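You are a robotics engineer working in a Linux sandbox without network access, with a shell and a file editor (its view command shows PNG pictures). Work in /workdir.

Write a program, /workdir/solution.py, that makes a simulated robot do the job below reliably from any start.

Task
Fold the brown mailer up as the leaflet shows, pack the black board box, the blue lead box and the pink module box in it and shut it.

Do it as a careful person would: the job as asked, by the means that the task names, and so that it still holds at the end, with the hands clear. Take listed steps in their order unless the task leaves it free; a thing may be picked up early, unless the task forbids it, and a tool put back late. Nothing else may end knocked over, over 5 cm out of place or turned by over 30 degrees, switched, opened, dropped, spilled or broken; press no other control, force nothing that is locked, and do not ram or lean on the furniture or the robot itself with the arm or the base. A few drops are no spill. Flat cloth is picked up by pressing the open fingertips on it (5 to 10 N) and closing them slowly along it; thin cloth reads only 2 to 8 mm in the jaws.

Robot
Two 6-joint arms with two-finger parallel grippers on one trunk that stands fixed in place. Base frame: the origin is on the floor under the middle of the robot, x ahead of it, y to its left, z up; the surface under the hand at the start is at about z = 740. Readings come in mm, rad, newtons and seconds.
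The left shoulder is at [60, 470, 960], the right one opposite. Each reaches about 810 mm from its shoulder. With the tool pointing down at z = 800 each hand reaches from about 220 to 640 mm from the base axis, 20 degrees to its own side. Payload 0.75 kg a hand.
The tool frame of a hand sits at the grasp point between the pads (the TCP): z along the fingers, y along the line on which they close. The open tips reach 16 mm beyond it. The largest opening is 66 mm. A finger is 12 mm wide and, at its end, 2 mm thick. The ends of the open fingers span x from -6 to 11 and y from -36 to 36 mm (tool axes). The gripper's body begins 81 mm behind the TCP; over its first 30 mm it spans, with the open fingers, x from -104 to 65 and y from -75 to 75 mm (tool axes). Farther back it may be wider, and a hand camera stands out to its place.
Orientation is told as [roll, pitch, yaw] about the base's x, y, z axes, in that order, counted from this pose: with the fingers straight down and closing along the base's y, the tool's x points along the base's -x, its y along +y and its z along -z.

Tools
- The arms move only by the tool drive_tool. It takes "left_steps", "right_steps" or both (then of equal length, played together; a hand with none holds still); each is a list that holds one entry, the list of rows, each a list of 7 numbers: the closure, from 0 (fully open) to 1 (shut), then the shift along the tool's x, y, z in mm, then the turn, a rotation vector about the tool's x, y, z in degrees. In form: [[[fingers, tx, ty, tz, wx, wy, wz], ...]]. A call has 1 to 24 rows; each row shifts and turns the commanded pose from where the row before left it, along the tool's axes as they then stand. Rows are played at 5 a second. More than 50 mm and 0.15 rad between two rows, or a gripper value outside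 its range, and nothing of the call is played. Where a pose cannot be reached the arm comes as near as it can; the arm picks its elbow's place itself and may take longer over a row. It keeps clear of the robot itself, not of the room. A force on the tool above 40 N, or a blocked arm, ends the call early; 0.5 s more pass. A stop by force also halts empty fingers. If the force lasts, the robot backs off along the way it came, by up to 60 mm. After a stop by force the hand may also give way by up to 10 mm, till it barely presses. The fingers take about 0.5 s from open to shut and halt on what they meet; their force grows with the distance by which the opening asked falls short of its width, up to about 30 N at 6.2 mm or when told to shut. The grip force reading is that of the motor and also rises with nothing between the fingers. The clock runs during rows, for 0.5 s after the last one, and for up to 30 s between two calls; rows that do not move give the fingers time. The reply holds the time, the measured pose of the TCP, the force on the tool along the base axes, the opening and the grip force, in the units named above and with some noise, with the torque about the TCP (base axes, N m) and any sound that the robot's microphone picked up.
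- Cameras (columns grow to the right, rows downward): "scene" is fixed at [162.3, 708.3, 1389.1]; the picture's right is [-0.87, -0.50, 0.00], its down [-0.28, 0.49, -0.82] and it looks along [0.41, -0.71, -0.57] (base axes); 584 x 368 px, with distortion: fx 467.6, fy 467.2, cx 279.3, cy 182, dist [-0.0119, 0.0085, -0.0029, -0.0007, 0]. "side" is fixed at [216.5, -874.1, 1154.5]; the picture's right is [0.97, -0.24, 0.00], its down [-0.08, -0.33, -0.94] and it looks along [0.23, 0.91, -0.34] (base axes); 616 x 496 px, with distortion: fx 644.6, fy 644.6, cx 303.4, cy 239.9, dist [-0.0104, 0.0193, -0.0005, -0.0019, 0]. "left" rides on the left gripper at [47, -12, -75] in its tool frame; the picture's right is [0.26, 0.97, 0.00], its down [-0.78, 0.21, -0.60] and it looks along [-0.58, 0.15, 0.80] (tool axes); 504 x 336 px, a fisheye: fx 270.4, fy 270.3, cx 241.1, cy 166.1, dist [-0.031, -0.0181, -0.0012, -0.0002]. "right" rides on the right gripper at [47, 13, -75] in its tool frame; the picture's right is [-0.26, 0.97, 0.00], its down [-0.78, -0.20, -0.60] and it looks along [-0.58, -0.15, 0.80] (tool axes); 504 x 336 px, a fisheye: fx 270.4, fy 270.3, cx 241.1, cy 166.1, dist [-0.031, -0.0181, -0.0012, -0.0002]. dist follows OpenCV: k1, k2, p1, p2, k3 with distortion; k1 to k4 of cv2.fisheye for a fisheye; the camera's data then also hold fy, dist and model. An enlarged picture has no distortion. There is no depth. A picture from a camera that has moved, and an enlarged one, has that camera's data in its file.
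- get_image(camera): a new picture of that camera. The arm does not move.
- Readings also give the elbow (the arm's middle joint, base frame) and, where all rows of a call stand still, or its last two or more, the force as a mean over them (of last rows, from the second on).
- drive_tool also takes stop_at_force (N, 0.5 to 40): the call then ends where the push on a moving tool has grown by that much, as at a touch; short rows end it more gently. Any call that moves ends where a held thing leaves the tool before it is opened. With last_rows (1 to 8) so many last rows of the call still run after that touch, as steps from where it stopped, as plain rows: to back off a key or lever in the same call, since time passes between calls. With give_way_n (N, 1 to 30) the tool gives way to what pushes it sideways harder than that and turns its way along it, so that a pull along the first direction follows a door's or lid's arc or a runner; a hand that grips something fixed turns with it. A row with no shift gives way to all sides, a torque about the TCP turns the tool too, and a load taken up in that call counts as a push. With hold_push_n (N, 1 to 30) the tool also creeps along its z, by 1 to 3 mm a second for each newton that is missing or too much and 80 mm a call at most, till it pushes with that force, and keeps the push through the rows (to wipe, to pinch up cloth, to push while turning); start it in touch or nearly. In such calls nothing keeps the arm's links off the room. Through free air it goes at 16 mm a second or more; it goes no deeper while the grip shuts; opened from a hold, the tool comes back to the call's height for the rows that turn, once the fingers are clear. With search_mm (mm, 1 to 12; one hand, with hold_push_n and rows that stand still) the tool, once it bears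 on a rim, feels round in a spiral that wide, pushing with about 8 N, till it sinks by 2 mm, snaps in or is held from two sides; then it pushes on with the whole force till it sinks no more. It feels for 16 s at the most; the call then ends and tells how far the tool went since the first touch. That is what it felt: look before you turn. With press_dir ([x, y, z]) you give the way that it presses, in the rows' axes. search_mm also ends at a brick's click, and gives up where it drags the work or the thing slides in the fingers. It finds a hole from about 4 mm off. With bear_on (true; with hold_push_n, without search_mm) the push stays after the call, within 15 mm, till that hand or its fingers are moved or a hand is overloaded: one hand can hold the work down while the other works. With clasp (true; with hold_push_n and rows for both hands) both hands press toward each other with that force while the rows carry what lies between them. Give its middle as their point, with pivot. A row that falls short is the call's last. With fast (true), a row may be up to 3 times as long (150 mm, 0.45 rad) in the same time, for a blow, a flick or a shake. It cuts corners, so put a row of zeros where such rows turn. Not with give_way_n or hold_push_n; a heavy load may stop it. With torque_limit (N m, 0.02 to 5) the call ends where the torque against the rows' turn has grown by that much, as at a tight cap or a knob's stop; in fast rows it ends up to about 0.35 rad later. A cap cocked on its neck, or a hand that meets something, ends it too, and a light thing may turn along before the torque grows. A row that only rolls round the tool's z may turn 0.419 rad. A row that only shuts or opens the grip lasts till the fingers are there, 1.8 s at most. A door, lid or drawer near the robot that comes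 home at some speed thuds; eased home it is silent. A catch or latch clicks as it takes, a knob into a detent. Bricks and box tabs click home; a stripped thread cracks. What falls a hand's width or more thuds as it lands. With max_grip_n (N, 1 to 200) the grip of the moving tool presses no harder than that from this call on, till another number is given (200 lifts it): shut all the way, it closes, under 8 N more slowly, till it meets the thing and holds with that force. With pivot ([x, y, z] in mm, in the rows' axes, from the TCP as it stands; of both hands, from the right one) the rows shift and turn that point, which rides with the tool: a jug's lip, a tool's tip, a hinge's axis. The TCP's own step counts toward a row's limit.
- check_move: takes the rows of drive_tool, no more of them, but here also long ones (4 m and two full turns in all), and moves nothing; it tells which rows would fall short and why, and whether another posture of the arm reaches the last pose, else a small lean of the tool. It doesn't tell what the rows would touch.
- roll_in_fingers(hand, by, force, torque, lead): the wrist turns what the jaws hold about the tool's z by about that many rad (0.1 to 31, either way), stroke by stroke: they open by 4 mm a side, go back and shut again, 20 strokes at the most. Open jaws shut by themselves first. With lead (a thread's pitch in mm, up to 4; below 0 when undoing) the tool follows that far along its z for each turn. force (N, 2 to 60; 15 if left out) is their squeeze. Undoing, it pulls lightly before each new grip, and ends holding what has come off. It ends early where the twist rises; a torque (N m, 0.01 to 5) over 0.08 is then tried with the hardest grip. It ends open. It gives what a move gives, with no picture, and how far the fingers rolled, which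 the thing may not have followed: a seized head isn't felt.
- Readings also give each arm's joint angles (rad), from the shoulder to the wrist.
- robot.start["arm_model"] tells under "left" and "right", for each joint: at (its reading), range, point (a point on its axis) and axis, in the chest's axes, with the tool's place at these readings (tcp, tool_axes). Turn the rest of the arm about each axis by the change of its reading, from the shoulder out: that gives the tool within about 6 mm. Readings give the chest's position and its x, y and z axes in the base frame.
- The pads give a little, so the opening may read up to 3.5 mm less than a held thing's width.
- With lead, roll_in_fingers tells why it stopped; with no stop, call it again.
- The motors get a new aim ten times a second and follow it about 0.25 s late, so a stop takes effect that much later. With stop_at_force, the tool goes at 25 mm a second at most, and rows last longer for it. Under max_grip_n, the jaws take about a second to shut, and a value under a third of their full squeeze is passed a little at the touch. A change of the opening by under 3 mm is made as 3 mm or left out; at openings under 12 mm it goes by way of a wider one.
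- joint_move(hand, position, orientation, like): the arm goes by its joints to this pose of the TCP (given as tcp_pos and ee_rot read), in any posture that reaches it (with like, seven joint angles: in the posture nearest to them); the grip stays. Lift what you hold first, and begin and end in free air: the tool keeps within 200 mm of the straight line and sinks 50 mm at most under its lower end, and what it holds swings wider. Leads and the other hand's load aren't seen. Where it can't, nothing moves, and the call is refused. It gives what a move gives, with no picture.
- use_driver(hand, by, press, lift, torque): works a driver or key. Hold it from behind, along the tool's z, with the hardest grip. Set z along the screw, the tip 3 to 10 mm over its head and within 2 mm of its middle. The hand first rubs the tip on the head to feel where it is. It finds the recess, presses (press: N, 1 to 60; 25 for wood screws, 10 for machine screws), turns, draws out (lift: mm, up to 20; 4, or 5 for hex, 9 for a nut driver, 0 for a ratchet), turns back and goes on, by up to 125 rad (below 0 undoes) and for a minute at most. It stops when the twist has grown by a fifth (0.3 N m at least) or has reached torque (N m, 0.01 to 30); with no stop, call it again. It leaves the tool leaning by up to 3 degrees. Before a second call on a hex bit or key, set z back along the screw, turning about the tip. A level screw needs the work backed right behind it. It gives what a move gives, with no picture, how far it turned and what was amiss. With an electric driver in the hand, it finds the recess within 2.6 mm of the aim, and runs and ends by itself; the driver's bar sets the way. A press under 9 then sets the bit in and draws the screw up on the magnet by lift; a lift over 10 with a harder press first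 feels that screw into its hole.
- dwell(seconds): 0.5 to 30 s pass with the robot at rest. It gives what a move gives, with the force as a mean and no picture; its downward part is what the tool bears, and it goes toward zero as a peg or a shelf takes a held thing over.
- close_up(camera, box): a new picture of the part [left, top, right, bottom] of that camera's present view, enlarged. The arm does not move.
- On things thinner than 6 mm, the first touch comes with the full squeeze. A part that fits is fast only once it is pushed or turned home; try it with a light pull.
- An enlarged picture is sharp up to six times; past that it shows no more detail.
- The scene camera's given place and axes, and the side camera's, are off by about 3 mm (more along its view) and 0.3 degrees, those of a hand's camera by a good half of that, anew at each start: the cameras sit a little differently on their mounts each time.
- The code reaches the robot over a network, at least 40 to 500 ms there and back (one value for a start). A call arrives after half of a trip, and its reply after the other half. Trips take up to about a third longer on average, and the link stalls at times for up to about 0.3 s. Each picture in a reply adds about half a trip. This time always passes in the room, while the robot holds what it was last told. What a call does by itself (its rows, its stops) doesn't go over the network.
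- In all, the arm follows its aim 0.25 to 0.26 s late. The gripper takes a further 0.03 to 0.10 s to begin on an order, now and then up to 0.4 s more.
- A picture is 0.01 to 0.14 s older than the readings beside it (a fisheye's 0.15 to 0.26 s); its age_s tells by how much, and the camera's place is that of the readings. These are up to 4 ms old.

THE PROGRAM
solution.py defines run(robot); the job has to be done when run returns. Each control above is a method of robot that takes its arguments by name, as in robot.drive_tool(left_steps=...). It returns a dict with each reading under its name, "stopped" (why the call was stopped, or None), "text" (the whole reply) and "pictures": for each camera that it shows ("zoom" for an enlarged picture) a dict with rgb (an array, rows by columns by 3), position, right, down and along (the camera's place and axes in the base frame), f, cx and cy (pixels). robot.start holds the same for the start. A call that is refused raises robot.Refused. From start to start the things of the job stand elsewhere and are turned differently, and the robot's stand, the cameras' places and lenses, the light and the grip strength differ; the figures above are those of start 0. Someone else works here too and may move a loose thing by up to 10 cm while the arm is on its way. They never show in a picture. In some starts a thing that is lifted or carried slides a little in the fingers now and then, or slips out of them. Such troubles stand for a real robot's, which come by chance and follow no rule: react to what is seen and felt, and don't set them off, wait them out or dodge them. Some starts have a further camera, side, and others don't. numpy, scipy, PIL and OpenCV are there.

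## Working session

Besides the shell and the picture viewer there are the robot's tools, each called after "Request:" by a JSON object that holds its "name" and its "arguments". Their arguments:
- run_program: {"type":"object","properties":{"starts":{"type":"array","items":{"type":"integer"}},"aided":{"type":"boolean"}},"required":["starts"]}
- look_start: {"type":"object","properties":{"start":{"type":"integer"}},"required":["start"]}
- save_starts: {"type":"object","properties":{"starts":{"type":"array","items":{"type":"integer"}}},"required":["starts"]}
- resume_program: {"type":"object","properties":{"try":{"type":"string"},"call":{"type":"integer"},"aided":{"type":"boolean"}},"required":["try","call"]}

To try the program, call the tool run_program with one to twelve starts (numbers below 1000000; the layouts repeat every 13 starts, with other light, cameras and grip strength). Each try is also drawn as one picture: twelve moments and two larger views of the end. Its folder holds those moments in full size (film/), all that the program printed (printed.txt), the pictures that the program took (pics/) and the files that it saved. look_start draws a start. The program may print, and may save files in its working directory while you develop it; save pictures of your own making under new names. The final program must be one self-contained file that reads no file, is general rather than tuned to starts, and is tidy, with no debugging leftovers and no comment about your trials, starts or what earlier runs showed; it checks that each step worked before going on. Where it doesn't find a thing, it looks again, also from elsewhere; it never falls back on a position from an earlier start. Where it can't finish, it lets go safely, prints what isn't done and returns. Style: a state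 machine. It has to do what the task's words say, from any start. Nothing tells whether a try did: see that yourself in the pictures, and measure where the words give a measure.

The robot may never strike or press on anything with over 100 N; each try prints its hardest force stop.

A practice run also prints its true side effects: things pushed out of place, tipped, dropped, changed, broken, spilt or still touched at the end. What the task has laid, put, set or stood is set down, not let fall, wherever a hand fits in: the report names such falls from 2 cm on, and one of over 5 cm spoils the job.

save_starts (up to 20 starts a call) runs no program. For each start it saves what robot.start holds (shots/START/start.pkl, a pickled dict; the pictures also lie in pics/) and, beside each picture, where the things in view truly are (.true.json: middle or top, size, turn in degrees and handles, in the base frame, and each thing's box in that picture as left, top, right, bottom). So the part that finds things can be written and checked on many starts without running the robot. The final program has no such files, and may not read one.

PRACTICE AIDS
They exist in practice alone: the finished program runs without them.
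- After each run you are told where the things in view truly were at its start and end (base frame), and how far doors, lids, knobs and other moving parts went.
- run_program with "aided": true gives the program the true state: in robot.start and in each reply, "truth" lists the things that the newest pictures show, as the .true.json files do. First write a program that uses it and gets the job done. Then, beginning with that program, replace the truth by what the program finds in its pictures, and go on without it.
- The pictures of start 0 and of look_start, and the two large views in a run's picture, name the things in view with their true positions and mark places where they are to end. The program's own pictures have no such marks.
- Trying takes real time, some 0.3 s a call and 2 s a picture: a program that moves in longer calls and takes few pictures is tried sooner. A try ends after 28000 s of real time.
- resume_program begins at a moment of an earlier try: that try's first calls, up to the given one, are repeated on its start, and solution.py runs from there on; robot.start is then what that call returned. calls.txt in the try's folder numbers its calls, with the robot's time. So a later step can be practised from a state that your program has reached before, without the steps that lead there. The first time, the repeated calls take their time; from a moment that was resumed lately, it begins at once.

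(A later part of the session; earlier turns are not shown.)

```bash
cd /workdir; ls; ls parts dev tmp runs; cat parts/10_geometry.py
```

```text
dev
parts
pics
runs
shots
solution.py
start0
tmp
dev:
base0.py
blank.py
kin.py
last.sh
lib1.py
mk.py
mont.py

parts:
10_geometry.py
20_vision.py

runs:
002_start0
003_start0
004_start0
005_start0
006_start3
007_start0
007_start4
008_start0
009_start0
010_start0
011_start0
012_start0

tmp:
0070c00left.png
0070c01left.png
0070c02left.png
0070c03left.png
0070c04left.png
0070c05left.png
0070c06left.png
0070c07left.png
0070c08left.png
0070c09left.png
0070c10left.png
0070c11left.png
0070c12right.png
0070c13right.png
0070c14right.png
0070c15right.png
0070c16right.png
0070c17right.png
0070c18right.png
0070c19right.png
0070c20right.png
0070c21right.png
0070c22right.png
0070c23right.png
0074c00left.png
0074c01left.png
0074c02left.png
0074c03left.png
0074c04left.png
0074c05left.png
0074c06left.png
0074c07left.png
0074c08left.png
0074c09left.png
0074c10left.png
0074c11left.png
0074c12right.png
0074c13right.png
0074c14right.png
0074c15right.png
0074c16right.png
0074c17right.png
0074c18right.png
0074c19right.png
0074c20right.png
0074c21right.png
0074c22right.png
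0074c23right.png
a.png
cal.py
fitK.py
geo.py
leaf.png
m.png
rect.png
rect.py
rect_raw.png
scenes.png
t1.py
top.py
import cv2
import numpy as np
from scipy.optimize import least_squares
from scipy.spatial.transform import Rotation

HANDS = ("left", "right")
SIGN = {"left": 1, "right": -1}
TABLE = 740.0
UP = np.array([0.0, 0.0, 1.0])
DOWNWARD = np.diag([-1.0, 1.0, -1.0])


# ---------------------------------------------------------------- geometry

def unit(v):
    v = np.asarray(v, float)
    return v / (np.linalg.norm(v, axis=-1, keepdims=True) + 1e-12)


def sind(a):
    return np.sin(np.radians(a))


def cosd(a):
    return np.cos(np.radians(a))


def wrap(a, period=360.0):
    return (a + period / 2) % period - period / 2


def from_rotvec(v):
    t = np.linalg.norm(v)
    if t < 1e-12:
        return np.eye(3)
    x, y, z = np.asarray(v) / t
    k = np.array([[0, -z, y], [z, 0, -x], [-y, x, 0]])
    return np.eye(3) + np.sin(t) * k + (1 - np.cos(t)) * k @ k


def to_rotvec(m):
    return Rotation.from_matrix(m).as_rotvec()


def turn(axis, degrees):
    return from_rotvec(unit(axis) * np.radians(degrees))


def attitude(yaw=0.0, tilt=0.0, toward=0.0):
    """Tool axes: fingers down, turned by yaw, then swung by tilt toward a bearing."""
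    return turn([sind(toward), -cosd(toward), 0], tilt) @ turn(UP, yaw) @ DOWNWARD


class Kinematics:
    """The six turning joints of one arm, from robot.start["arm_model"]."""

    JOINTS = [0, 1, 3, 4, 5, 6]

    def __init__(self, start, hand):
        model = start["arm_model"][hand]
        chest = np.array([0.0, 0.0, round(start["chest position"][2])])
        self.home = np.array(model["at"])[self.JOINTS]
        self.limits = np.array(model["range"])[self.JOINTS]
        self.points = np.array(model["point"])[self.JOINTS] + chest
        self.axes = unit(np.array(model["axis"])[self.JOINTS])
        self.tcp = np.array(model["tcp"]) + chest
        self.tool = Rotation.from_matrix(np.array(model["tool_axes"]).T).as_matrix()

    def chain(self, q):
        """TCP, tool axes, and each joint's point and axis."""
        rot, shift, points, axes = np.eye(3), np.zeros(3), [], []
        for point, axis, angle in zip(self.points, self.axes, q - self.home):
            points.append(rot @ point + shift)
            axes.append(rot @ axis)
            step = from_rotvec(axis * angle)
            shift = shift + rot @ (point - step @ point)
            rot = rot @ step
        return rot @ self.tcp + shift, rot @ self.tool, np.array(points), np.array(axes)

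    def forward(self, q):
        return self.chain(q)[:2]

    def inverse(self, p, rot, q):
        """The joint angles nearest to q for a pose, and the miss in mm."""
        q = np.array(q, float)
        for _ in range(40):
            here, axes_now, points, axes = self.chain(q)
            miss = np.r_[p - here, 200 * to_rotvec(rot @ axes_now.T)]
            if np.abs(miss).max() < 0.02:
                break
            jac = np.vstack([np.cross(axes, here - points).T, 200 * axes.T])
            step = np.linalg.solve(jac.T @ jac + 4 * np.eye(6), jac.T @ miss)
            step *= min(1.0, 0.4 / (np.abs(step).max() + 1e-12))
            q = np.clip(q + step, self.limits[:, 0] + 0.03, self.limits[:, 1] - 0.03)
        return q, float(np.linalg.norm(miss))


# ---------------------------------------------------------------- the mailer
# Its frame lies on the table under the middle of the floor panel: u toward the
# lid, v to the left, z up. Panels are given as they lie in the flat blank.

CARD = 3.0
WALL_U, WALL_V, WALL_H = 56.5, 103.2, 58.0
EAR_V, RIM_V, INNER_V, EDGE_V = 100.0, 161.4, 168.0, 225.0
LID_U, TUCK_U, WING_V = 114.5, 224.5, 91.5


def mirrored(half):
    return half + [(u, -v) for u, v in half[::-1] if v]


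def make_panels():
    """name: (parent, a point of the crease, its axis, outline)."""
    panels = {
        "floor": (None, None, None, mirrored([(-WALL_U, WALL_V), (WALL_U, WALL_V)])),
        "front": ("floor", (-WALL_U, 0), (0, 1), mirrored(
            [(-104, 0), (-107, 7.4), (-114.5, 10.5), (-114.5, 100.5), (-WALL_U, 100.5)])),
        "back": ("floor", (WALL_U, 0), (0, -1), mirrored([(WALL_U, 100.5), (LID_U, 100.5)])),
        "lid": ("back", (LID_U, 0), (0, -1), mirrored([(LID_U, 93), (225.5, 93)])),
        "tuck": ("lid", (TUCK_U, 0), (0, -1), mirrored(
            [(TUCK_U, 88.5), (255, 88.5), (263, 87), (270.5, 82), (275.5, 75), (277, 66)])),
    }
    ear = [(59.5, EAR_V), (59.5, 149), (64, 153), (97, 153), (111, 128), (112.5, EAR_V)]
    wing = [(116, WING_V), (116, 95), (122, 108), (132, 120), (146, 132), (162, 141),
            (201, 141), (218.5, WING_V)]
    for side, s in SIGN.items():
        for name, parent, crease, outline in (
                ("front ear", "front", EAR_V, [(-u, v) for u, v in ear]),
                ("back ear", "back", EAR_V, ear),
                ("wing", "lid", WING_V, wing),
                ("outer", "floor", WALL_V,
                 [(-57.5, WALL_V), (-57.5, RIM_V + 1), (57.5, RIM_V + 1), (57.5, WALL_V)]),
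                ("rim", side + " outer", RIM_V,
                 [(-54, RIM_V), (-54, INNER_V), (54, INNER_V), (54, RIM_V)]),
                ("inner", side + " rim", INNER_V,
                 [(-54, INNER_V), (-51.5, EDGE_V), (-40, EDGE_V), (-38, 228), (-21, 228),
                  (-19, EDGE_V), (19, EDGE_V), (21, 228), (38, 228), (40, EDGE_V),
                  (51.5, EDGE_V), (54, INNER_V)])):
            panels[f"{side} {name}"] = (
                parent, (0, s * crease), (s, 0), [(u, s * v) for u, v in outline])
    return panels


PANELS = make_panels()
CREASES = [name for name in PANELS if name != "floor"]


def border_samples(outline, step=5.0):
    """Points along an outline and the outward normals there."""
    poly = np.array(outline, float)
    nxt = np.roll(poly, -1, 0)
    sense = np.sign((poly[:, 0] * nxt[:, 1] - poly[:, 1] * nxt[:, 0]).sum())
    points, normals = [], []
    for a, b in zip(poly, nxt):
        length = np.linalg.norm(b - a)
        if length < 8:
            continue
        t = (b - a) / length
        n = max(1, int((length - 3) // step))
        for d in (np.arange(n) + 0.5) / n * (length - 3) + 1.5:
            points.append([*(a + t * d), CARD / 2])
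            normals.append([sense * t[1], -sense * t[0], 0])
    return np.array(points), np.array(normals)


def dense_outline(outline, step=12.0):
    poly = np.array(outline, float)
    pieces = [np.linspace(a, b, int(np.linalg.norm(b - a) // step) + 1, endpoint=False)
              for a, b in zip(poly, np.roll(poly, -1, 0))]
    flat = np.vstack(pieces)
    return np.c_[flat, np.full(len(flat), CARD / 2)]


BORDERS = {name: border_samples(panel[3]) for name, panel in PANELS.items()}
OUTLINES = {name: dense_outline(panel[3]) for name, panel in PANELS.items()}


class Mailer:
    """Where the mailer lies and how far each crease is folded, in mm and degrees."""

    def __init__(self, x, y, heading, angles=None, z=TABLE):
        self.x, self.y, self.z, self.heading = x, y, z, heading
        self.angles = dict(angles or dict.fromkeys(CREASES, 0.0))

    @property
    def origin(self):
        return np.array([self.x, self.y, self.z])

    @property
    def axes(self):
        return turn(UP, self.heading)

    def to_base(self, p):
        return self.origin + np.asarray(p, float) @ self.axes.T

    def to_local(self, p):
        return (np.asarray(p, float) - self.origin) @ self.axes

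    def changed(self, keys=(), steps=()):
        """A copy with steps added to its place or to its creases."""
        other = Mailer(self.x, self.y, self.heading, self.angles, self.z)
        for key, step in zip(keys, steps):
            if key in other.angles:
                other.angles[key] += step
            else:
                setattr(other, key, getattr(other, key) + step)
        return other

    def supposing(self, angles):
        other = self.changed()
        other.angles.update(angles)
        return other

    def frames(self):
        """For each panel the rotation and shift that take blank points to the base frame."""
        frames = {"floor": (self.axes, self.origin)}
        for name in CREASES:
            parent, point, axis, _ = PANELS[name]
            rot, shift = frames[parent]
            fold = turn([*axis, 0], self.angles[name])
            point = np.array([*point, CARD / 2])
            frames[name] = (rot @ fold, shift + rot @ (point - fold @ point))
        return frames
```

```bash
cd /workdir; cat parts/20_vision.py; cat dev/lib1.py; cat dev/mk.py; cat dev/last.sh dev/mont.py
```

```text
# ---------------------------------------------------------------- pictures

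def project(cam, points):
    """Pixels of base-frame points; points that the lens cannot see land far outside."""
    d = np.asarray(points, float) - cam["position"]
    x, y, z = d @ cam["right"], d @ cam["down"], d @ cam["along"]
    k = cam.get("dist")
    if cam.get("model") == "fisheye":
        r = np.hypot(x, y) + 1e-9
        t = np.minimum(np.arctan2(r, z), 1.5)
        scale = t * (1 + k[0] * t**2 + k[1] * t**4 + k[2] * t**6 + k[3] * t**8) / r
        scale = np.where(t > 1.2, scale * (1 + 10 * (t - 1.2)), scale)
        a, b = x * scale, y * scale
    else:
        z = np.maximum(z, 1.0)
        a, b = np.clip(x / z, -3, 3), np.clip(y / z, -3, 3)
        if k is not None:
            r2 = np.minimum(a * a + b * b, 1.5)
            radial = 1 + k[0] * r2 + k[1] * r2**2 + k[4] * r2**3
            a, b = (a * radial + 2 * k[2] * a * b + k[3] * (r2 + 2 * a * a),
                    b * radial + k[2] * (r2 + 2 * b * b) + 2 * k[3] * a * b)
    return np.stack([cam["cx"] + cam["f"] * a, cam["cy"] + cam.get("fy", cam["f"]) * b], -1)


def moved_camera(cam, rot, shift):
    """The camera after the rigid motion p -> rot p + shift."""
    moved = {key: rot @ cam[key] for key in ("right", "down", "along")}
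    return dict(cam, position=rot @ cam["position"] + shift, **moved)


def nudged_camera(cam, nudge):
    """The camera shifted (mm) and turned (degrees) in its own axes."""
    axes = np.column_stack([cam["right"], cam["down"], cam["along"]])
    rot = from_rotvec(axes @ np.radians(nudge[3:]))
    return moved_camera(cam, rot, cam["position"] + axes @ nudge[:3] - rot @ cam["position"])


def sample(image, pixels):
    pixels = pixels.astype(np.float32)
    return cv2.remap(image, pixels[..., 0], pixels[..., 1], cv2.INTER_LINEAR,
                     borderValue=(np.nan,) * 4)


def table_grid(step, xs=(150, 780), ys=(-600, 460), z=TABLE):
    x, y = np.meshgrid(np.arange(*xs, step), np.arange(*ys, step), indexing="ij")
    return np.stack([x, y, np.full(x.shape, z)], -1).astype(float)


def table_colour(cam):
    """The colour that the bare table top has in a picture, or None if it shows too little."""
    seen = sample(cam["rgb"].astype(np.float32),
                  project(cam, table_grid(10, (250, 620), (-480, 380)))).reshape(-1, 3)
    seen = seen[np.isfinite(seen).all(1)]
    if len(seen) < 60:
        return None
    return np.median(seen[seen[:, 2] >= np.percentile(seen[:, 2], 80)], 0) + 1


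def balanced(cam, white):
    return cv2.GaussianBlur(cam["rgb"].astype(np.float32), (0, 0), 0.6) / np.float32(white)


def brownness(colours):
    return (colours[..., 0] - colours[..., 2]) / (colours.sum(-1) + 0.06)


def is_card(colours):
    total = colours.sum(-1) + 0.06
    green = (2 * colours[..., 1] - colours[..., 0] - colours[..., 2]) / total
    return (brownness(colours) > 0.075) & (np.abs(green) < 0.075) & (total > 0.35)


def is_table(colours):
    return (np.abs(brownness(colours)) < 0.04) & (colours.mean(-1) > 0.55)


def find_blank(views):
    """Match the flat blank's shape with a top view of the table; gives it and a score to 1."""
    step, half = 5.0, 62
    grid = table_grid(step)
    votes, count = np.zeros(grid.shape[:2]), np.zeros(grid.shape[:2])
    for cam in views:
        colours = sample(cam["colours"], project(cam, grid))
        card, table = is_card(colours), is_table(colours)
        votes += card * 1.0 - table
        count += card | table
    votes = cv2.copyMakeBorder((votes / np.maximum(count, 1)).astype(np.float32),
                               half, half, half, half, cv2.BORDER_CONSTANT, value=0)
    best = (-1.0, None)
    for heading in range(-180, 180, 3):
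        shape = np.zeros((2 * half + 1,) * 2, np.uint8)
        for outline in OUTLINES.values():
            cells = (outline @ turn(UP, heading).T)[:, 1::-1] / step + half
            cv2.fillPoly(shape, [np.round(cells * 8).astype(np.int32)], 1, shift=3)
        pattern = 2.0 * shape - cv2.dilate(shape, np.ones((11, 11), np.uint8))
        match = cv2.matchTemplate(votes, pattern.astype(np.float32), cv2.TM_CCORR)
        match /= np.abs(pattern).sum()
        i, j = np.unravel_index(match.argmax(), match.shape)
        if match[i, j] > best[0]:
            best = (float(match[i, j]), Mailer(grid[i, j, 0], grid[i, j, 1], float(heading)))
    return best[1], best[0]


def silhouette(cam, mailer, names=PANELS):
    mask = np.zeros(cam["rgb"].shape[:2], np.uint8)
    frames = mailer.frames()
    for name in names:
        rot, shift = frames[name]
        for face in (-CARD / 2, 0, CARD / 2):
            pixels = project(cam, (OUTLINES[name] + face * UP) @ rot.T + shift)
            cv2.fillPoly(mask, [np.round(pixels * 8).astype(np.int32)], 1, shift=3)
    return mask


class Contour:
    """Points of the mailer's outline in one picture, with the pixels where they are found."""

    def __init__(self, cam, mailer, reach_mm):
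        frames, mask = mailer.frames(), silhouette(cam, mailer).astype(np.float32)
        names, points, pixels, normals = [], [], [], []
        for name, (rot, shift) in frames.items():
            flat, outward = BORDERS[name]
            place = flat @ rot.T + shift
            here = project(cam, place)
            along = unit(project(cam, place + np.cross(UP, outward) @ rot.T) - here)
            normal = along[:, ::-1] * [1, -1]
            normal *= np.sign(((project(cam, place + outward @ rot.T) - here) * normal)
                              .sum(1))[:, None]
            face = np.sign(((project(cam, place + rot[:, 2]) - here) * normal).sum(1))
            flat = flat + CARD / 2 * face[:, None] * UP
            here = project(cam, flat @ rot.T + shift)
            beyond = here[:, None] + normal[:, None] * np.array([2.5, 5.0])[:, None]
            keep = sample(mask, beyond).sum(1) < 0.2
            names += [name] * int(keep.sum())
            points.append(flat[keep])
            pixels.append(here[keep])
            normals.append(normal[keep])
        self.names, self.points = np.array(names, str), np.vstack(points)
        self.found, self.normals = np.vstack(pixels), np.vstack(normals)
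        self.scale = np.ones(len(names))
        if names:
            self.search(cam, mailer, reach_mm)

    def search(self, cam, mailer, reach_mm):
        """Look along each normal for the step from card to something light and not brown."""
        self.scale = np.linalg.norm(self.places(mailer.frames()) - cam["position"], axis=1) / cam["f"]
        reach = np.clip(reach_mm / self.scale, 2.5, 45)
        gap = int(np.clip(2 * CARD / np.median(self.scale), 5, 16))
        offsets = np.arange(-np.ceil(reach.max()) - gap, np.ceil(reach.max()) + gap + 0.1, 0.5)
        colours = sample(cam["colours"],
                         self.found[:, None] + self.normals[:, None] * offsets[:, None])
        brown, light = brownness(colours), colours[..., 2]
        mid = np.arange(2 * gap, len(offsets) - 2 * gap)
        inside = np.minimum(brown[:, mid - 2 * gap], brown[:, mid - gap - 2])
        outside = np.maximum(brown[:, mid + 4], brown[:, mid + gap + 2])
        valid = ((inside - outside > 0.05) & (outside < 0.06) & (outside > -0.06)
                 & (np.minimum(light[:, mid + 4], light[:, mid + gap + 2]) > 0.4)
                 & (np.abs(offsets[mid]) <= reach[:, None]))
        rise = np.nan_to_num(light[:, mid + 1] - light[:, mid - 1])
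        score = np.where(valid, rise * (1 - 0.3 * np.abs(offsets[mid]) / reach[:, None]), 0)
        best = np.clip(score.argmax(1), 1, len(mid) - 2)
        rows = np.arange(len(best))
        a, b, c = (rise[rows, best + k] for k in (-1, 0, 1))
        fine = np.clip((c - a) / (2 * np.maximum(2 * b - a - c, 1e-6)), -1, 1)
        self.found = self.found + self.normals * (offsets[mid][best] + fine / 2)[:, None]
        keep = score[rows, best] > 0.03
        for field in ("names", "points", "found", "normals", "scale"):
            setattr(self, field, getattr(self, field)[keep])

    def places(self, frames):
        places = np.empty_like(self.points)
        for name in set(self.names):
            rot, shift = frames[name]
            chosen = self.names == name
            places[chosen] = self.points[chosen] @ rot.T + shift
        return places

    def misses(self, cam, frames):
        """How far the model's points lie from the found edges, in mm."""
        off = project(cam, self.places(frames)) - self.found
        return (off * self.normals).sum(1) * self.scale


def fit_contours(model, spreads, reaches, start=None):
    """Fit parameters x, of known spreads about zero, where model(x) gives (cameras, mailer).

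    Gives x, its standard errors and the number of outline points that agree with it."""
    spreads = np.asarray(spreads, float)
    x = np.zeros(len(spreads)) if start is None else np.array(start, float)
    prior = np.diag(spreads**-2)
    for reach in reaches:
        cams, mailer = model(x)
        contours = [Contour(cam, mailer, reach) for cam in cams]

        def misses(y):
            cams, mailer = model(y)
            frames = mailer.frames()
            return np.concatenate([c.misses(cam, frames) for c, cam in zip(contours, cams)])

        miss = misses(x)
        jac = np.stack([(misses(x + 0.05 * e) - miss) / 0.05 for e in np.eye(len(x))], 1)
        soft = max(0.7, reach / 4)
        move = np.zeros(len(x))
        for _ in range(8):
            weight = 0.25 / (soft**2 + (miss + jac @ move)**2)
            normal = jac.T @ (jac * weight[:, None]) + prior
            move = -np.linalg.solve(normal, jac.T @ (weight * miss) + prior @ x)
        x = x + move
    agree = int((np.abs(miss + jac @ move) < 1.5).sum())
    return x, np.sqrt(np.diag(np.linalg.inv(normal))), agree

import numpy as np, cv2, pickle, time, json
from scipy.spatial.transform import Rotation as Rot
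np.set_printoptions(precision=1,suppress=True,linewidth=160)
R0=np.diag([-1.,1,-1])
STIFF=np.array([43,265,227,10,37,10.4])
def rot(axis,deg):
    a=np.array({'x':[1,0,0],'y':[0,1,0],'z':[0,0,1]}[axis] if isinstance(axis,str) else axis,float)
    return rv2m(a/np.linalg.norm(a)*np.radians(deg))
def ori(yaw=0,tilt=0,az=0):
    a=np.radians(az)
    return rot([np.sin(a),-np.cos(a),0],tilt)@rot('z',yaw)@R0
def rd(r,h):
    return np.array(r[h+'_tcp_pos'],float), Rot.from_euler('xyz',r[h+'_ee_rot']).as_matrix()@R0
class Arm:
    def __init__(s,start,h):
        s.h=h; s.k=Kin(start,h); s.off=np.zeros(6); s.q=s.k.q0.copy(); s.qc=s.q.copy(); s.cmd=rd(start,h)
        s.aim=s.q.copy(); s.g=0.; s.f=np.zeros(3); s.dirn=np.zeros(6); s.trim=np.zeros(6)
    def tip(s,q=None,y=0.):
        p,R=s.k.fk((s.q if q is None else q)+s.off); return p+R@[0,y,16],R
    def ff(s,q,f):
        p,R,J=s.k.fk(q+s.off,True); Jt=(J[:3]+np.cross(J[3:].T,R[:,2]*16).T)/1000
        reach=np.hypot(*(p-s.k.pt[1])[:2])
        up=np.radians([.3,.45,.35,.2,.15,.2]); dn=np.radians([.3,np.interp(reach,[330,600],[.5,1.3]),.4,.2,.15,.2])
        return Jt.T@f/STIFF+np.where(s.dirn>0,up,dn)*s.dirn
class Bot:
    def __init__(s,robot):
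        s.robot=robot; s.r=robot.start; s.A={h:Arm(s.r,h) for h in('left','right')}
        s.c=np.array([0,0,740.]); s.M=np.eye(3); s.truth={}; s.film=0
    def take(s,r):
        s.r=r
        for h,a in s.A.items(): a.q=np.array(r[h+'_joint angles'])[Kin.IDX]
    def plan(s,h,way,mm,deg):
        a=s.A[h]; p,R=a.tip(a.aim); q=a.aim.copy(); g=a.g; f=a.f; out=[]
        for w in way:
            Q=s.M@w['R'] if w.get('R') is not None else R
            y=w.get('y',0.); p=p+R[:,1]*y
            P=s.c+s.M@np.array(w['p'],float) if w.get('p') is not None else p+s.M@np.array(w.get('d',(0,0,0)),float)
            g2=w.get('g',g); F=s.M@np.array(w['f'],float) if 'f' in w else f
            rv=Rot.from_matrix(R.T@Q).as_rotvec()
            n=max(w.get('n',1),int(np.ceil(max(np.linalg.norm(P-p)/w.get('mm',mm),np.degrees(np.linalg.norm(rv))/deg))))
            for i in range(1,n+1):
                Ri=R@rv2m(rv*i/n); q,e=a.k.ik(p+(P-p)*i/n-Ri@[0,y,16],Ri,q+a.off); q=q-a.off
                if e>2 and i==n: print('   IK miss',h,round(e,1),q)
                out.append((q,g+(g2-g)*i/n if w.get('ramp') else g2,f+(F-f)*i/n))
            p,R,g,f=P-Q[:,1]*y,Q,g2,F
        return out
    def play(s,P,**kw):
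        n=max(len(v) for v in P.values())
        for h in P: P[h]=P[h]+[P[h][-1]]*(n-len(P[h]))
        for i in range(0,n,24):
            args={}
            for h in P:
                a=s.A[h]; rows=[]
                for q,g,f in P[h][i:i+24]:
                    d=q-a.aim; a.dirn=np.clip(a.dirn+d/np.radians(0.1),-1,1); a.aim,a.g,a.f=q,g,f
                    a.qc=q+a.ff(q,f)+a.trim; p,R=a.cmd; p2,R2=a.k.fk(a.qc)
                    t=R.T@(p2-p); rv=Rot.from_matrix(R.T@R2).as_rotvec()
                    k=min(1,49.5/(np.linalg.norm(t)+1e-9),0.149/(np.linalg.norm(rv)+1e-9)); t=t*k; rv=rv*k
                    rows.append([float(g),*t.tolist(),*np.degrees(rv).tolist()]); a.cmd=(p+R@t,R@rv2m(rv))
                args[h+'_steps']=[rows]
            s.take(s.robot.drive_tool(**args,**kw))
            extra=[l for l in s.r['text'].split('\n') if not l.startswith(('left_','right_','chest','time','left joints','right joints'))]
            if extra: print('   !',extra)
            if s.r['stopped']:
                for h in P:
                    a=s.A[h]; a.cmd=rd(s.r,h); a.aim=a.q.copy(); a.f=np.zeros(3)
                break
    def mv(s,left=None,right=None,mm=30,deg=6,**kw):
        P={}
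        for h,w in(('left',left),('right',right)):
            if w: s.A[h].trim=np.zeros(6); P[h]=s.plan(h,[w] if isinstance(w,dict) else w,mm,deg)
        s.play(P,**kw)
    def settle(s,*hs,n=3,tol=1.2):
        for i in range(n):
            P={}
            for h in hs:
                a=s.A[h]
                if np.linalg.norm(a.tip()[0]-a.tip(a.aim)[0])<tol: continue
                e=a.aim-a.q; big=np.abs(e)>np.radians([.1,.08,.1,.25,.2,.5])
                a.trim=np.where(big&(np.sign(e)==np.sign(a.dirn)),a.trim+e*.8,np.where(big,0,a.trim))
                a.dirn=np.where(big,np.sign(e),a.dirn); P[h]=[(a.aim,a.g,a.f)]
            if not P: break
            s.play(P)
    def tip(s,h,y=0.): return s.M.T@(s.A[h].tip(y=y)[0]-s.c)
    def say(s,h,tag='',y=0.):
        a=s.A[h]; print(' ',tag,h[0],s.tip(h,y),'e',s.M.T@(a.tip()[0]-a.tip(a.aim)[0]),'F',s.M.T@s.r[h+'_ft_force'],'gap',s.r[h+'_finger_gap'])
    def pic(s,cam,name=None,at=None,size=200):
        if at is None:
            r=s.robot.get_image(camera=cam); p=r['pictures'][cam]
        else:
            c=s.cams[cam]; d=s.c+s.M@np.array(at,float)-c['position']; z=d@c['along']
            u=c['cx']+c['f']*(d@c['right'])/z; v=c['cy']+c['f']*(d@c['down'])/z; w=c['f']*size/z/2
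            H,W=c['rgb'].shape[:2]; hh=w*H/W
            r=s.robot.close_up(camera=cam,box=[int(b) for b in [max(0,u-w),max(0,v-hh),min(W,u+w),min(H,v+hh)]]); p=r['pictures']['zoom']
        s.seen={t['name']:t for t in r.get('truth',[])}; s.truth.update(s.seen)
        if name:
            cv2.imwrite(name+'.png',p['rgb'][:,:,::-1])
            pickle.dump(dict(pic=p,r=s.r,truth=s.seen),open(name+'.pkl','wb'))
        return p
    def state(s,tag='',cam='side',at=(0,0,40),size=480,save=True,upd=True):
        if not hasattr(s,'cams'): s.cams={k:dict(v,rgb=np.zeros(v['rgb'].shape,'u1')) for k,v in s.robot.start['pictures'].items()}; at=None; save=False
        s.pic(cam,f's{s.film:02d}' if save else None,at,size); s.film+=save
        T=s.seen; m=T.get('brown mailer')
        ab=lambda n:''.join(w[0] for w in n.split()[2:]).upper()
        print('T',s.film-1 if save else '',tag,(m['centre'],m['yaw']+90,m['tilt']) if m else None,' '.join(f"{ab(n)}={T[n]['now']:.0f}" for n in sorted(T) if 'now' in T[n] and abs(T[n]['now'])>.5))
        if m and upd: s.c=np.array([*m['centre'][:2],740.]); s.M=rot('z',m['yaw']+90)
def W(u,v,z,R=None,**k): return dict(p=(u,v,z),R=R,**k)
def D(u,v,z,R=None,**k): return dict(d=(u,v,z),R=R,**k)
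class Counter:
    def __init__(s,robot,n=0): s._r=robot; s.n=n; s.start=robot.start; s.Refused=robot.Refused
    def __getattr__(s,k):
        def f(**kw):
            r=getattr(s._r,k)(**kw); s.n+=1; return r
        return f
def mark(b,tag):
    r=b.robot; st={k:v for k,v in vars(b).items() if k not in('robot','A')}
    st['r']={k:v for k,v in b.r.items() if k!='pictures'}
    A={h:dict(vars(a),k=vars(a.k)) for h,a in b.A.items()}
    pickle.dump((r.n,st,A),open(f'mark_{tag}.pk','wb')); print('MARK',tag,r.n)
def start0(robot):
    if RESUME:
        import base64,zlib
        n,st,A=pickle.loads(zlib.decompress(base64.b64decode(RESUME)))
        def mk(c,d): o=c.__new__(c); vars(o).update(d); return o
        b=mk(Bot,st); b.A={h:mk(Arm,dict(a,k=mk(Kin,a['k']))) for h,a in A.items()}; b.robot=Counter(robot,n); b.film=0; return b
    b=Bot(Counter(robot))
    b.A['left'].off=np.radians([-1.4,-0.4,0.7,3.4,0.3,1.6]); b.A['right'].off=np.radians([-0.1,0.05,-0.05,0.15,0.1,-1.7])
    b.state(); return b
#!/usr/bin/env python3
# mk.py [run mark] < experiment
import sys,glob,base64,zlib,pickle
src=open('/workdir/dev/kin.py').read()+open('/workdir/dev/lib1.py').read()
res=''
if len(sys.argv)>2:
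    f=glob.glob(f'/workdir/runs/{sys.argv[1]}*/mark_{sys.argv[2]}.pk')[0]; raw=open(f,'rb').read()
    res=base64.b64encode(zlib.compress(raw)).decode(); print(f.split('/')[-2],'call',pickle.loads(raw)[0])
open('/workdir/solution.py','w').write(src+f'RESUME={res!r}\n'+sys.stdin.read())
#!/bin/bash
R=$(ls -d /workdir/runs/* | tail -1); echo $R
python3 /workdir/dev/mont.py ${1:-4} ${2:-420} "$R/${3:-s??}.png"
import sys,cv2,numpy as np,glob,os
# usage: mont.py cols width files...
cols=int(sys.argv[1]); W=int(sys.argv[2]); fs=[]
for a in sys.argv[3:]: fs+=sorted(glob.glob(a))
ims=[]
for f in fs:
    i=cv2.imread(f); i=cv2.resize(i,(W,int(i.shape[0]*W/i.shape[1])),interpolation=cv2.INTER_AREA if W<i.shape[1] else cv2.INTER_CUBIC)
    cv2.putText(i,os.path.basename(f)[:-4],(4,14),0,0.5,(0,255,255),1); ims.append(i)
rows=[]
for a in range(0,len(ims),cols):
    r=ims[a:a+cols]; H=max(i.shape[0] for i in r)
    r=[np.pad(i,((0,H-i.shape[0]),(0,0),(0,0))) for i in r]+[np.zeros((H,W,3),np.uint8)]*(cols-len(r))
    rows.append(np.hstack(r))
cv2.imwrite('/workdir/tmp/m.png',np.vstack(rows))
```

View /workdir/start0/pics/000_scene.png

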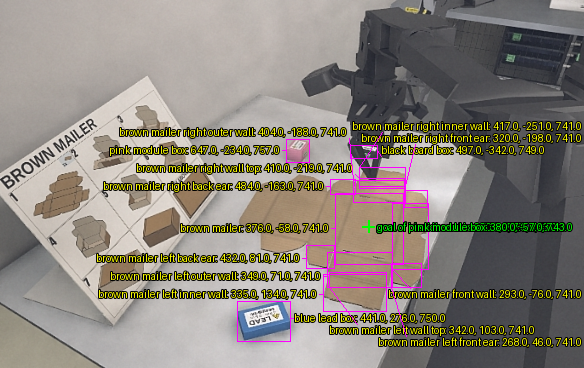

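View /workdir/tmp/leaf.png

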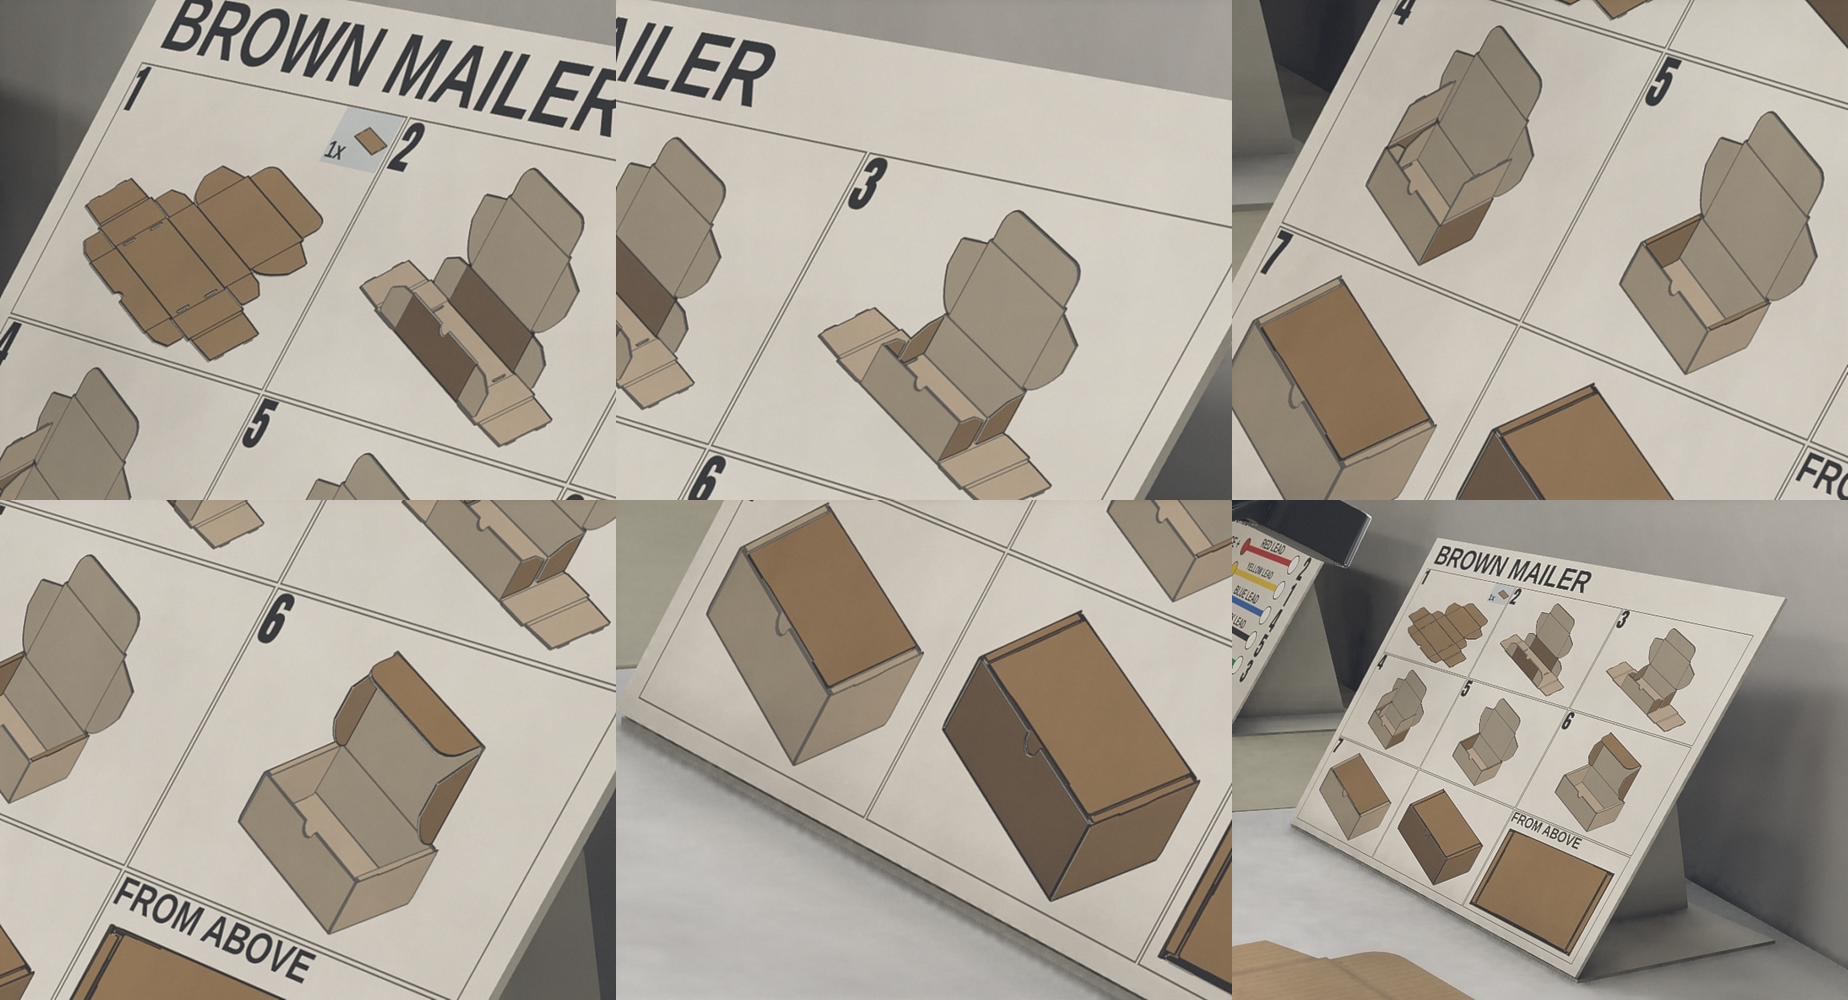

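```bash
cd /workdir; sed -n '/^RESUME/,$p' solution.py; cat runs/012_start0/printed.txt | head -60; cat tmp/t1.py; cat dev/kin.py
```

```text
RESUME=''
def run(robot):
    b=start0(robot); y=-33
    def st(t='',**k): b.say('right',t,y); b.state(at=(0,-120,30),size=300,upd=False,**k)
    b.mv(left=W(0,80,20,ori(0,30,-90),g=1),right=W(-80,-166,20,ori(0,25,90),g=0,y=y)); b.settle('left','right')
    b.mv(left=[W(0,80,3,mm=6),D(0,0,0,f=(0,0,-18),n=2)])
    def arc(u,hv,L,a0,a1,F=7,t0=25):
        return [W(u,hv-L*np.cos(np.radians(a)),1.5+L*np.sin(np.radians(a)),ori(0,t0-0.4*a,90),f=(0,F*np.cos(np.radians(a)),-F*np.sin(np.radians(a))),y=y) for a in np.arange(a0+4,a1+1,4)]
    for u,hv,L in ((-80,-100,53),(-3,-164.7,60)):
        b.mv(right=[W(u,hv-L-12,70,ori(0,25,90),y=y,g=0),W(u,hv-L-10,12,y=y)]); b.settle('right')
        b.mv(right=W(u,hv-L-10,0.5,mm=6,f=(0,0,-1),y=y))
        b.mv(right=W(u,hv-L,0.5,mm=3,f=(0,6,-1),y=y))
        b.mv(right=arc(u,hv,L,0,64)); b.state(save=False,upd=False)
        b.mv(right=[D(0,0,15,f=(0,0,0),mm=5),D(0,-20,20)]); b.state('rel',save=False,upd=False)
    mark(b,'a'); y=0
    b.mv(right=[W(-80,-170,70,ori(0,45,90),g=1),W(-80,-165,8),W(-80,-135,8)])
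    for a in (100,125,150,170):
        b.mv(right=[W(-80,-100-35*np.cos(np.radians(t-8)),2+35*np.sin(np.radians(t-8)),ori(0,np.interp(t,[60,150],[60,0]),90)) for t in range(40,a+1,10)]); st(a)
        b.mv(right=[W(-80,-100-35*np.cos(np.radians(t-8)),2+35*np.sin(np.radians(t-8)),ori(0,np.interp(t,[60,150],[60,0]),90)) for t in range(a,30,-10)]); b.state('rel',save=False,upd=False)
    b.mv(right=[W(-80,-170,70),W(0,-240,70,ori(0,45,90)),W(0,-235,8),W(0,-200,8)])
    b.mv(right=[W(0,-170,8,mm=5)]); st()
    b.mv(right=[W(0,-150,12,mm=5)]); st()
    b.mv(right=[W(0,-130,30,mm=5)]); st()
    b.mv(right=[W(0,-100,40,mm=5)]); st()
    b.mv(right=[W(0,-75,35,mm=5)]); st()
    b.mv(right=[W(0,-130,30),W(0,-200,8)]); st('rel')
T   ([376.0, -58.0, 741.0], 12.0, 0) 
T   ([374.0, -57.0, 741.0], 10.0, 0) RFE=65
T  rel ([374.0, -57.0, 741.0], 10.0, 0) RFE=30
T   ([374.0, -56.0, 741.0], 11.0, 0) RFE=30 RIW=63 RWT=8
T  rel ([374.0, -56.0, 741.0], 11.0, 0) RFE=30 RIW=29
MARK a 23
  100 r [-78.4 -99.1  37.3] e [ 1.6 -0.4  0.4] F [ 0.4 -0.6 -2.5] gap 0.0
T 0  ([375.0, -56.0, 741.0], 11.0, 0) RFE=92 RIW=29
T  rel ([375.0, -56.0, 741.0], 11.0, 0) RFE=47 RIW=29
  125 r [-78.7 -88.6  34.9] e [ 1.3 -1.7  0.4] F [-2.6 -2.3  1.3] gap 0.0
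T 1  ([375.0, -56.0, 741.0], 11.0, 0) RFE=109 RIW=29
T  rel ([375.0, -56.0, 741.0], 11.0, 0) RFE=57 RIW=29
  150 r [-79.2 -74.2  24.6] e [ 0.8 -1.8  1. ] F [-2.4 -2.5  1.1] gap 0.0
T 2  ([375.0, -56.0, 741.0], 11.0, 0) RFE=138 RIW=29
T  rel ([375.0, -56.0, 741.0], 11.0, 0) RFE=73 RIW=29
  170 r [-78.4 -67.6  13.7] e [ 1.6 -0.9  0.9] F [-2.6 -2.3  2.1] gap 0.0
T 3  ([375.0, -56.0, 741.0], 11.0, 0) RFE=160 RIW=29
T  rel ([375.0, -57.0, 741.0], 11.0, 0) RFE=85 RIW=29
   r [   3.3 -169.6   13.6] e [3.3 0.4 5.6] F [-1.7 -2.4  0.9] gap 0.0
T 4  ([377.0, -55.0, 741.0], 12.0, 0) RFE=84 RIW=52 ROW=8 RWT=9
   r [   6.7 -167.    12.2] e [  6.7 -17.    0.2] F [-2.5 -9.9 -0.5] gap 0.0
T 5  ([378.0, -55.0, 741.0], 12.0, 0) RFE=84 RIW=51 ROW=10 RWT=9
   r [  14.4 -158.7   33. ] e [ 14.4 -28.7   3. ] F [ -3.8 -15.9   5.2] gap 0.0
T 6  ([380.0, -53.0, 741.0], 14.0, 0) RFE=84 RIW=34 ROW=31 RWT=6
   r [   5.  -103.9   43.6] e [ 5.  -3.9  3.6] F [-0.6 -2.4 -0.6] gap 0.0
T 7  ([382.0, -53.0, 741.0], 14.0, 0) RFE=84 RIW=29 ROW=90 RWT=1
   r [  3.6 -80.   34.3] e [ 3.6 -5.  -0.7] F [-3.1 -3.4  0.9] gap 0.0
T 8  ([382.0, -53.0, 741.0], 14.0, 0) RFE=84 RIW=29 ROW=125 RWT=1
  rel r [   1.7 -198.1   10.6] e [1.7 1.9 2.6] F [-2.2  0.7  2.2] gap 0.0
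T 9  ([382.0, -53.0, 741.0], 14.0, 0) RFE=84 RIW=28 ROW=63 RWT=1
exec(open('parts/10_geometry.py').read()+open('parts/20_vision.py').read())
import pickle,json,glob,time
np.set_printoptions(precision=1,suppress=True,linewidth=160)
for i in range(13):
    d=pickle.load(open(f'shots/{i}/start.pkl','rb')); t=[t for t in json.load(open(f'shots/{i}/pics/000_scene.true.json'))['things'] if t['name']=='brown mailer'][0]
    V={}
    for c,p in d['pictures'].items():
        w=table_colour(p)
        if w is not None: V[c]=dict(p,colours=balanced(p,w))
    out=[]
    for use in (['scene','side','left','right'],['scene','left','right']):
        t0=time.time(); m,s=find_blank([V[c] for c in use if c in V]); t1=time.time()
        fx=[V[c] for c in use if c in('scene','side')]; K=('x','y','heading')
        x,sd,n=fit_contours(lambda x:(fx,m.changed(K,x)),[15,15,5],[15,8,4,3]); m2=m.changed(K,x)
        out+=[round(s,2),np.array([m.x,m.y,m.heading-90])-[*t['centre'][:2],t['yaw']],np.array([m2.x,m2.y,m2.heading-90])-[*t['centre'][:2],t['yaw']],n,'|']
    print(i,*out,round(t1-t0,1),round(time.time()-t1,1))
import numpy as np
from scipy.spatial.transform import Rotation as Rot
def rv2m(v):
    t=np.linalg.norm(v)
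    if t<1e-12: return np.eye(3)
    x,y,z=v/t; K=np.array([[0,-z,y],[z,0,-x],[-y,x,0]])
    return np.eye(3)+np.sin(t)*K+(1-np.cos(t))*K@K
class Kin:
    IDX=[0,1,3,4,5,6]
    def __init__(s,start,h):
        m=start['arm_model'][h]; I=s.IDX
        s.q0=np.array(m['at'])[I]; s.lim=np.array(m['range'])[I]
        s.pt=np.array(m['point'])[I]+[0,0,960.]; s.ax=np.array(m['axis'])[I]; s.ax/=np.linalg.norm(s.ax,axis=1)[:,None]
        s.p0=np.array(m['tcp'])+[0,0,960.]; s.R0=Rot.from_matrix(np.array(m['tool_axes']).T).as_matrix()
    def fk(s,q,jac=False):
        R=np.eye(3); t=np.zeros(3); A=[];P=[]
        for i in range(6):
            A.append(R@s.ax[i]); P.append(R@s.pt[i]+t)
            Q=rv2m(s.ax[i]*(q[i]-s.q0[i])); t=t+R@(s.pt[i]-Q@s.pt[i]); R=R@Q
        p=R@s.p0+t; R=R@s.R0
        if not jac: return p,R
        A=np.array(A);P=np.array(P); s.P=P
        return p,R,np.vstack([np.cross(A,p-P).T,A.T])
    def ik(s,p,R,q,n=60):
        q=np.array(q,float); w=np.array([1,1,1,200,200,200.])
        for i in range(n):
            a,A,J=s.fk(q,True)
            e=np.r_[p-a,Rot.from_matrix(R@A.T).as_rotvec()]*w
            if np.abs(e).max()<0.01: break
            Jw=J*w[:,None]; d=np.linalg.solve(Jw.T@Jw+np.eye(6)*4,Jw.T@e)
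            q=np.clip(q+d*min(1,0.4/np.abs(d).max()),s.lim[:,0],s.lim[:,1])
        return q,np.linalg.norm(e)
```

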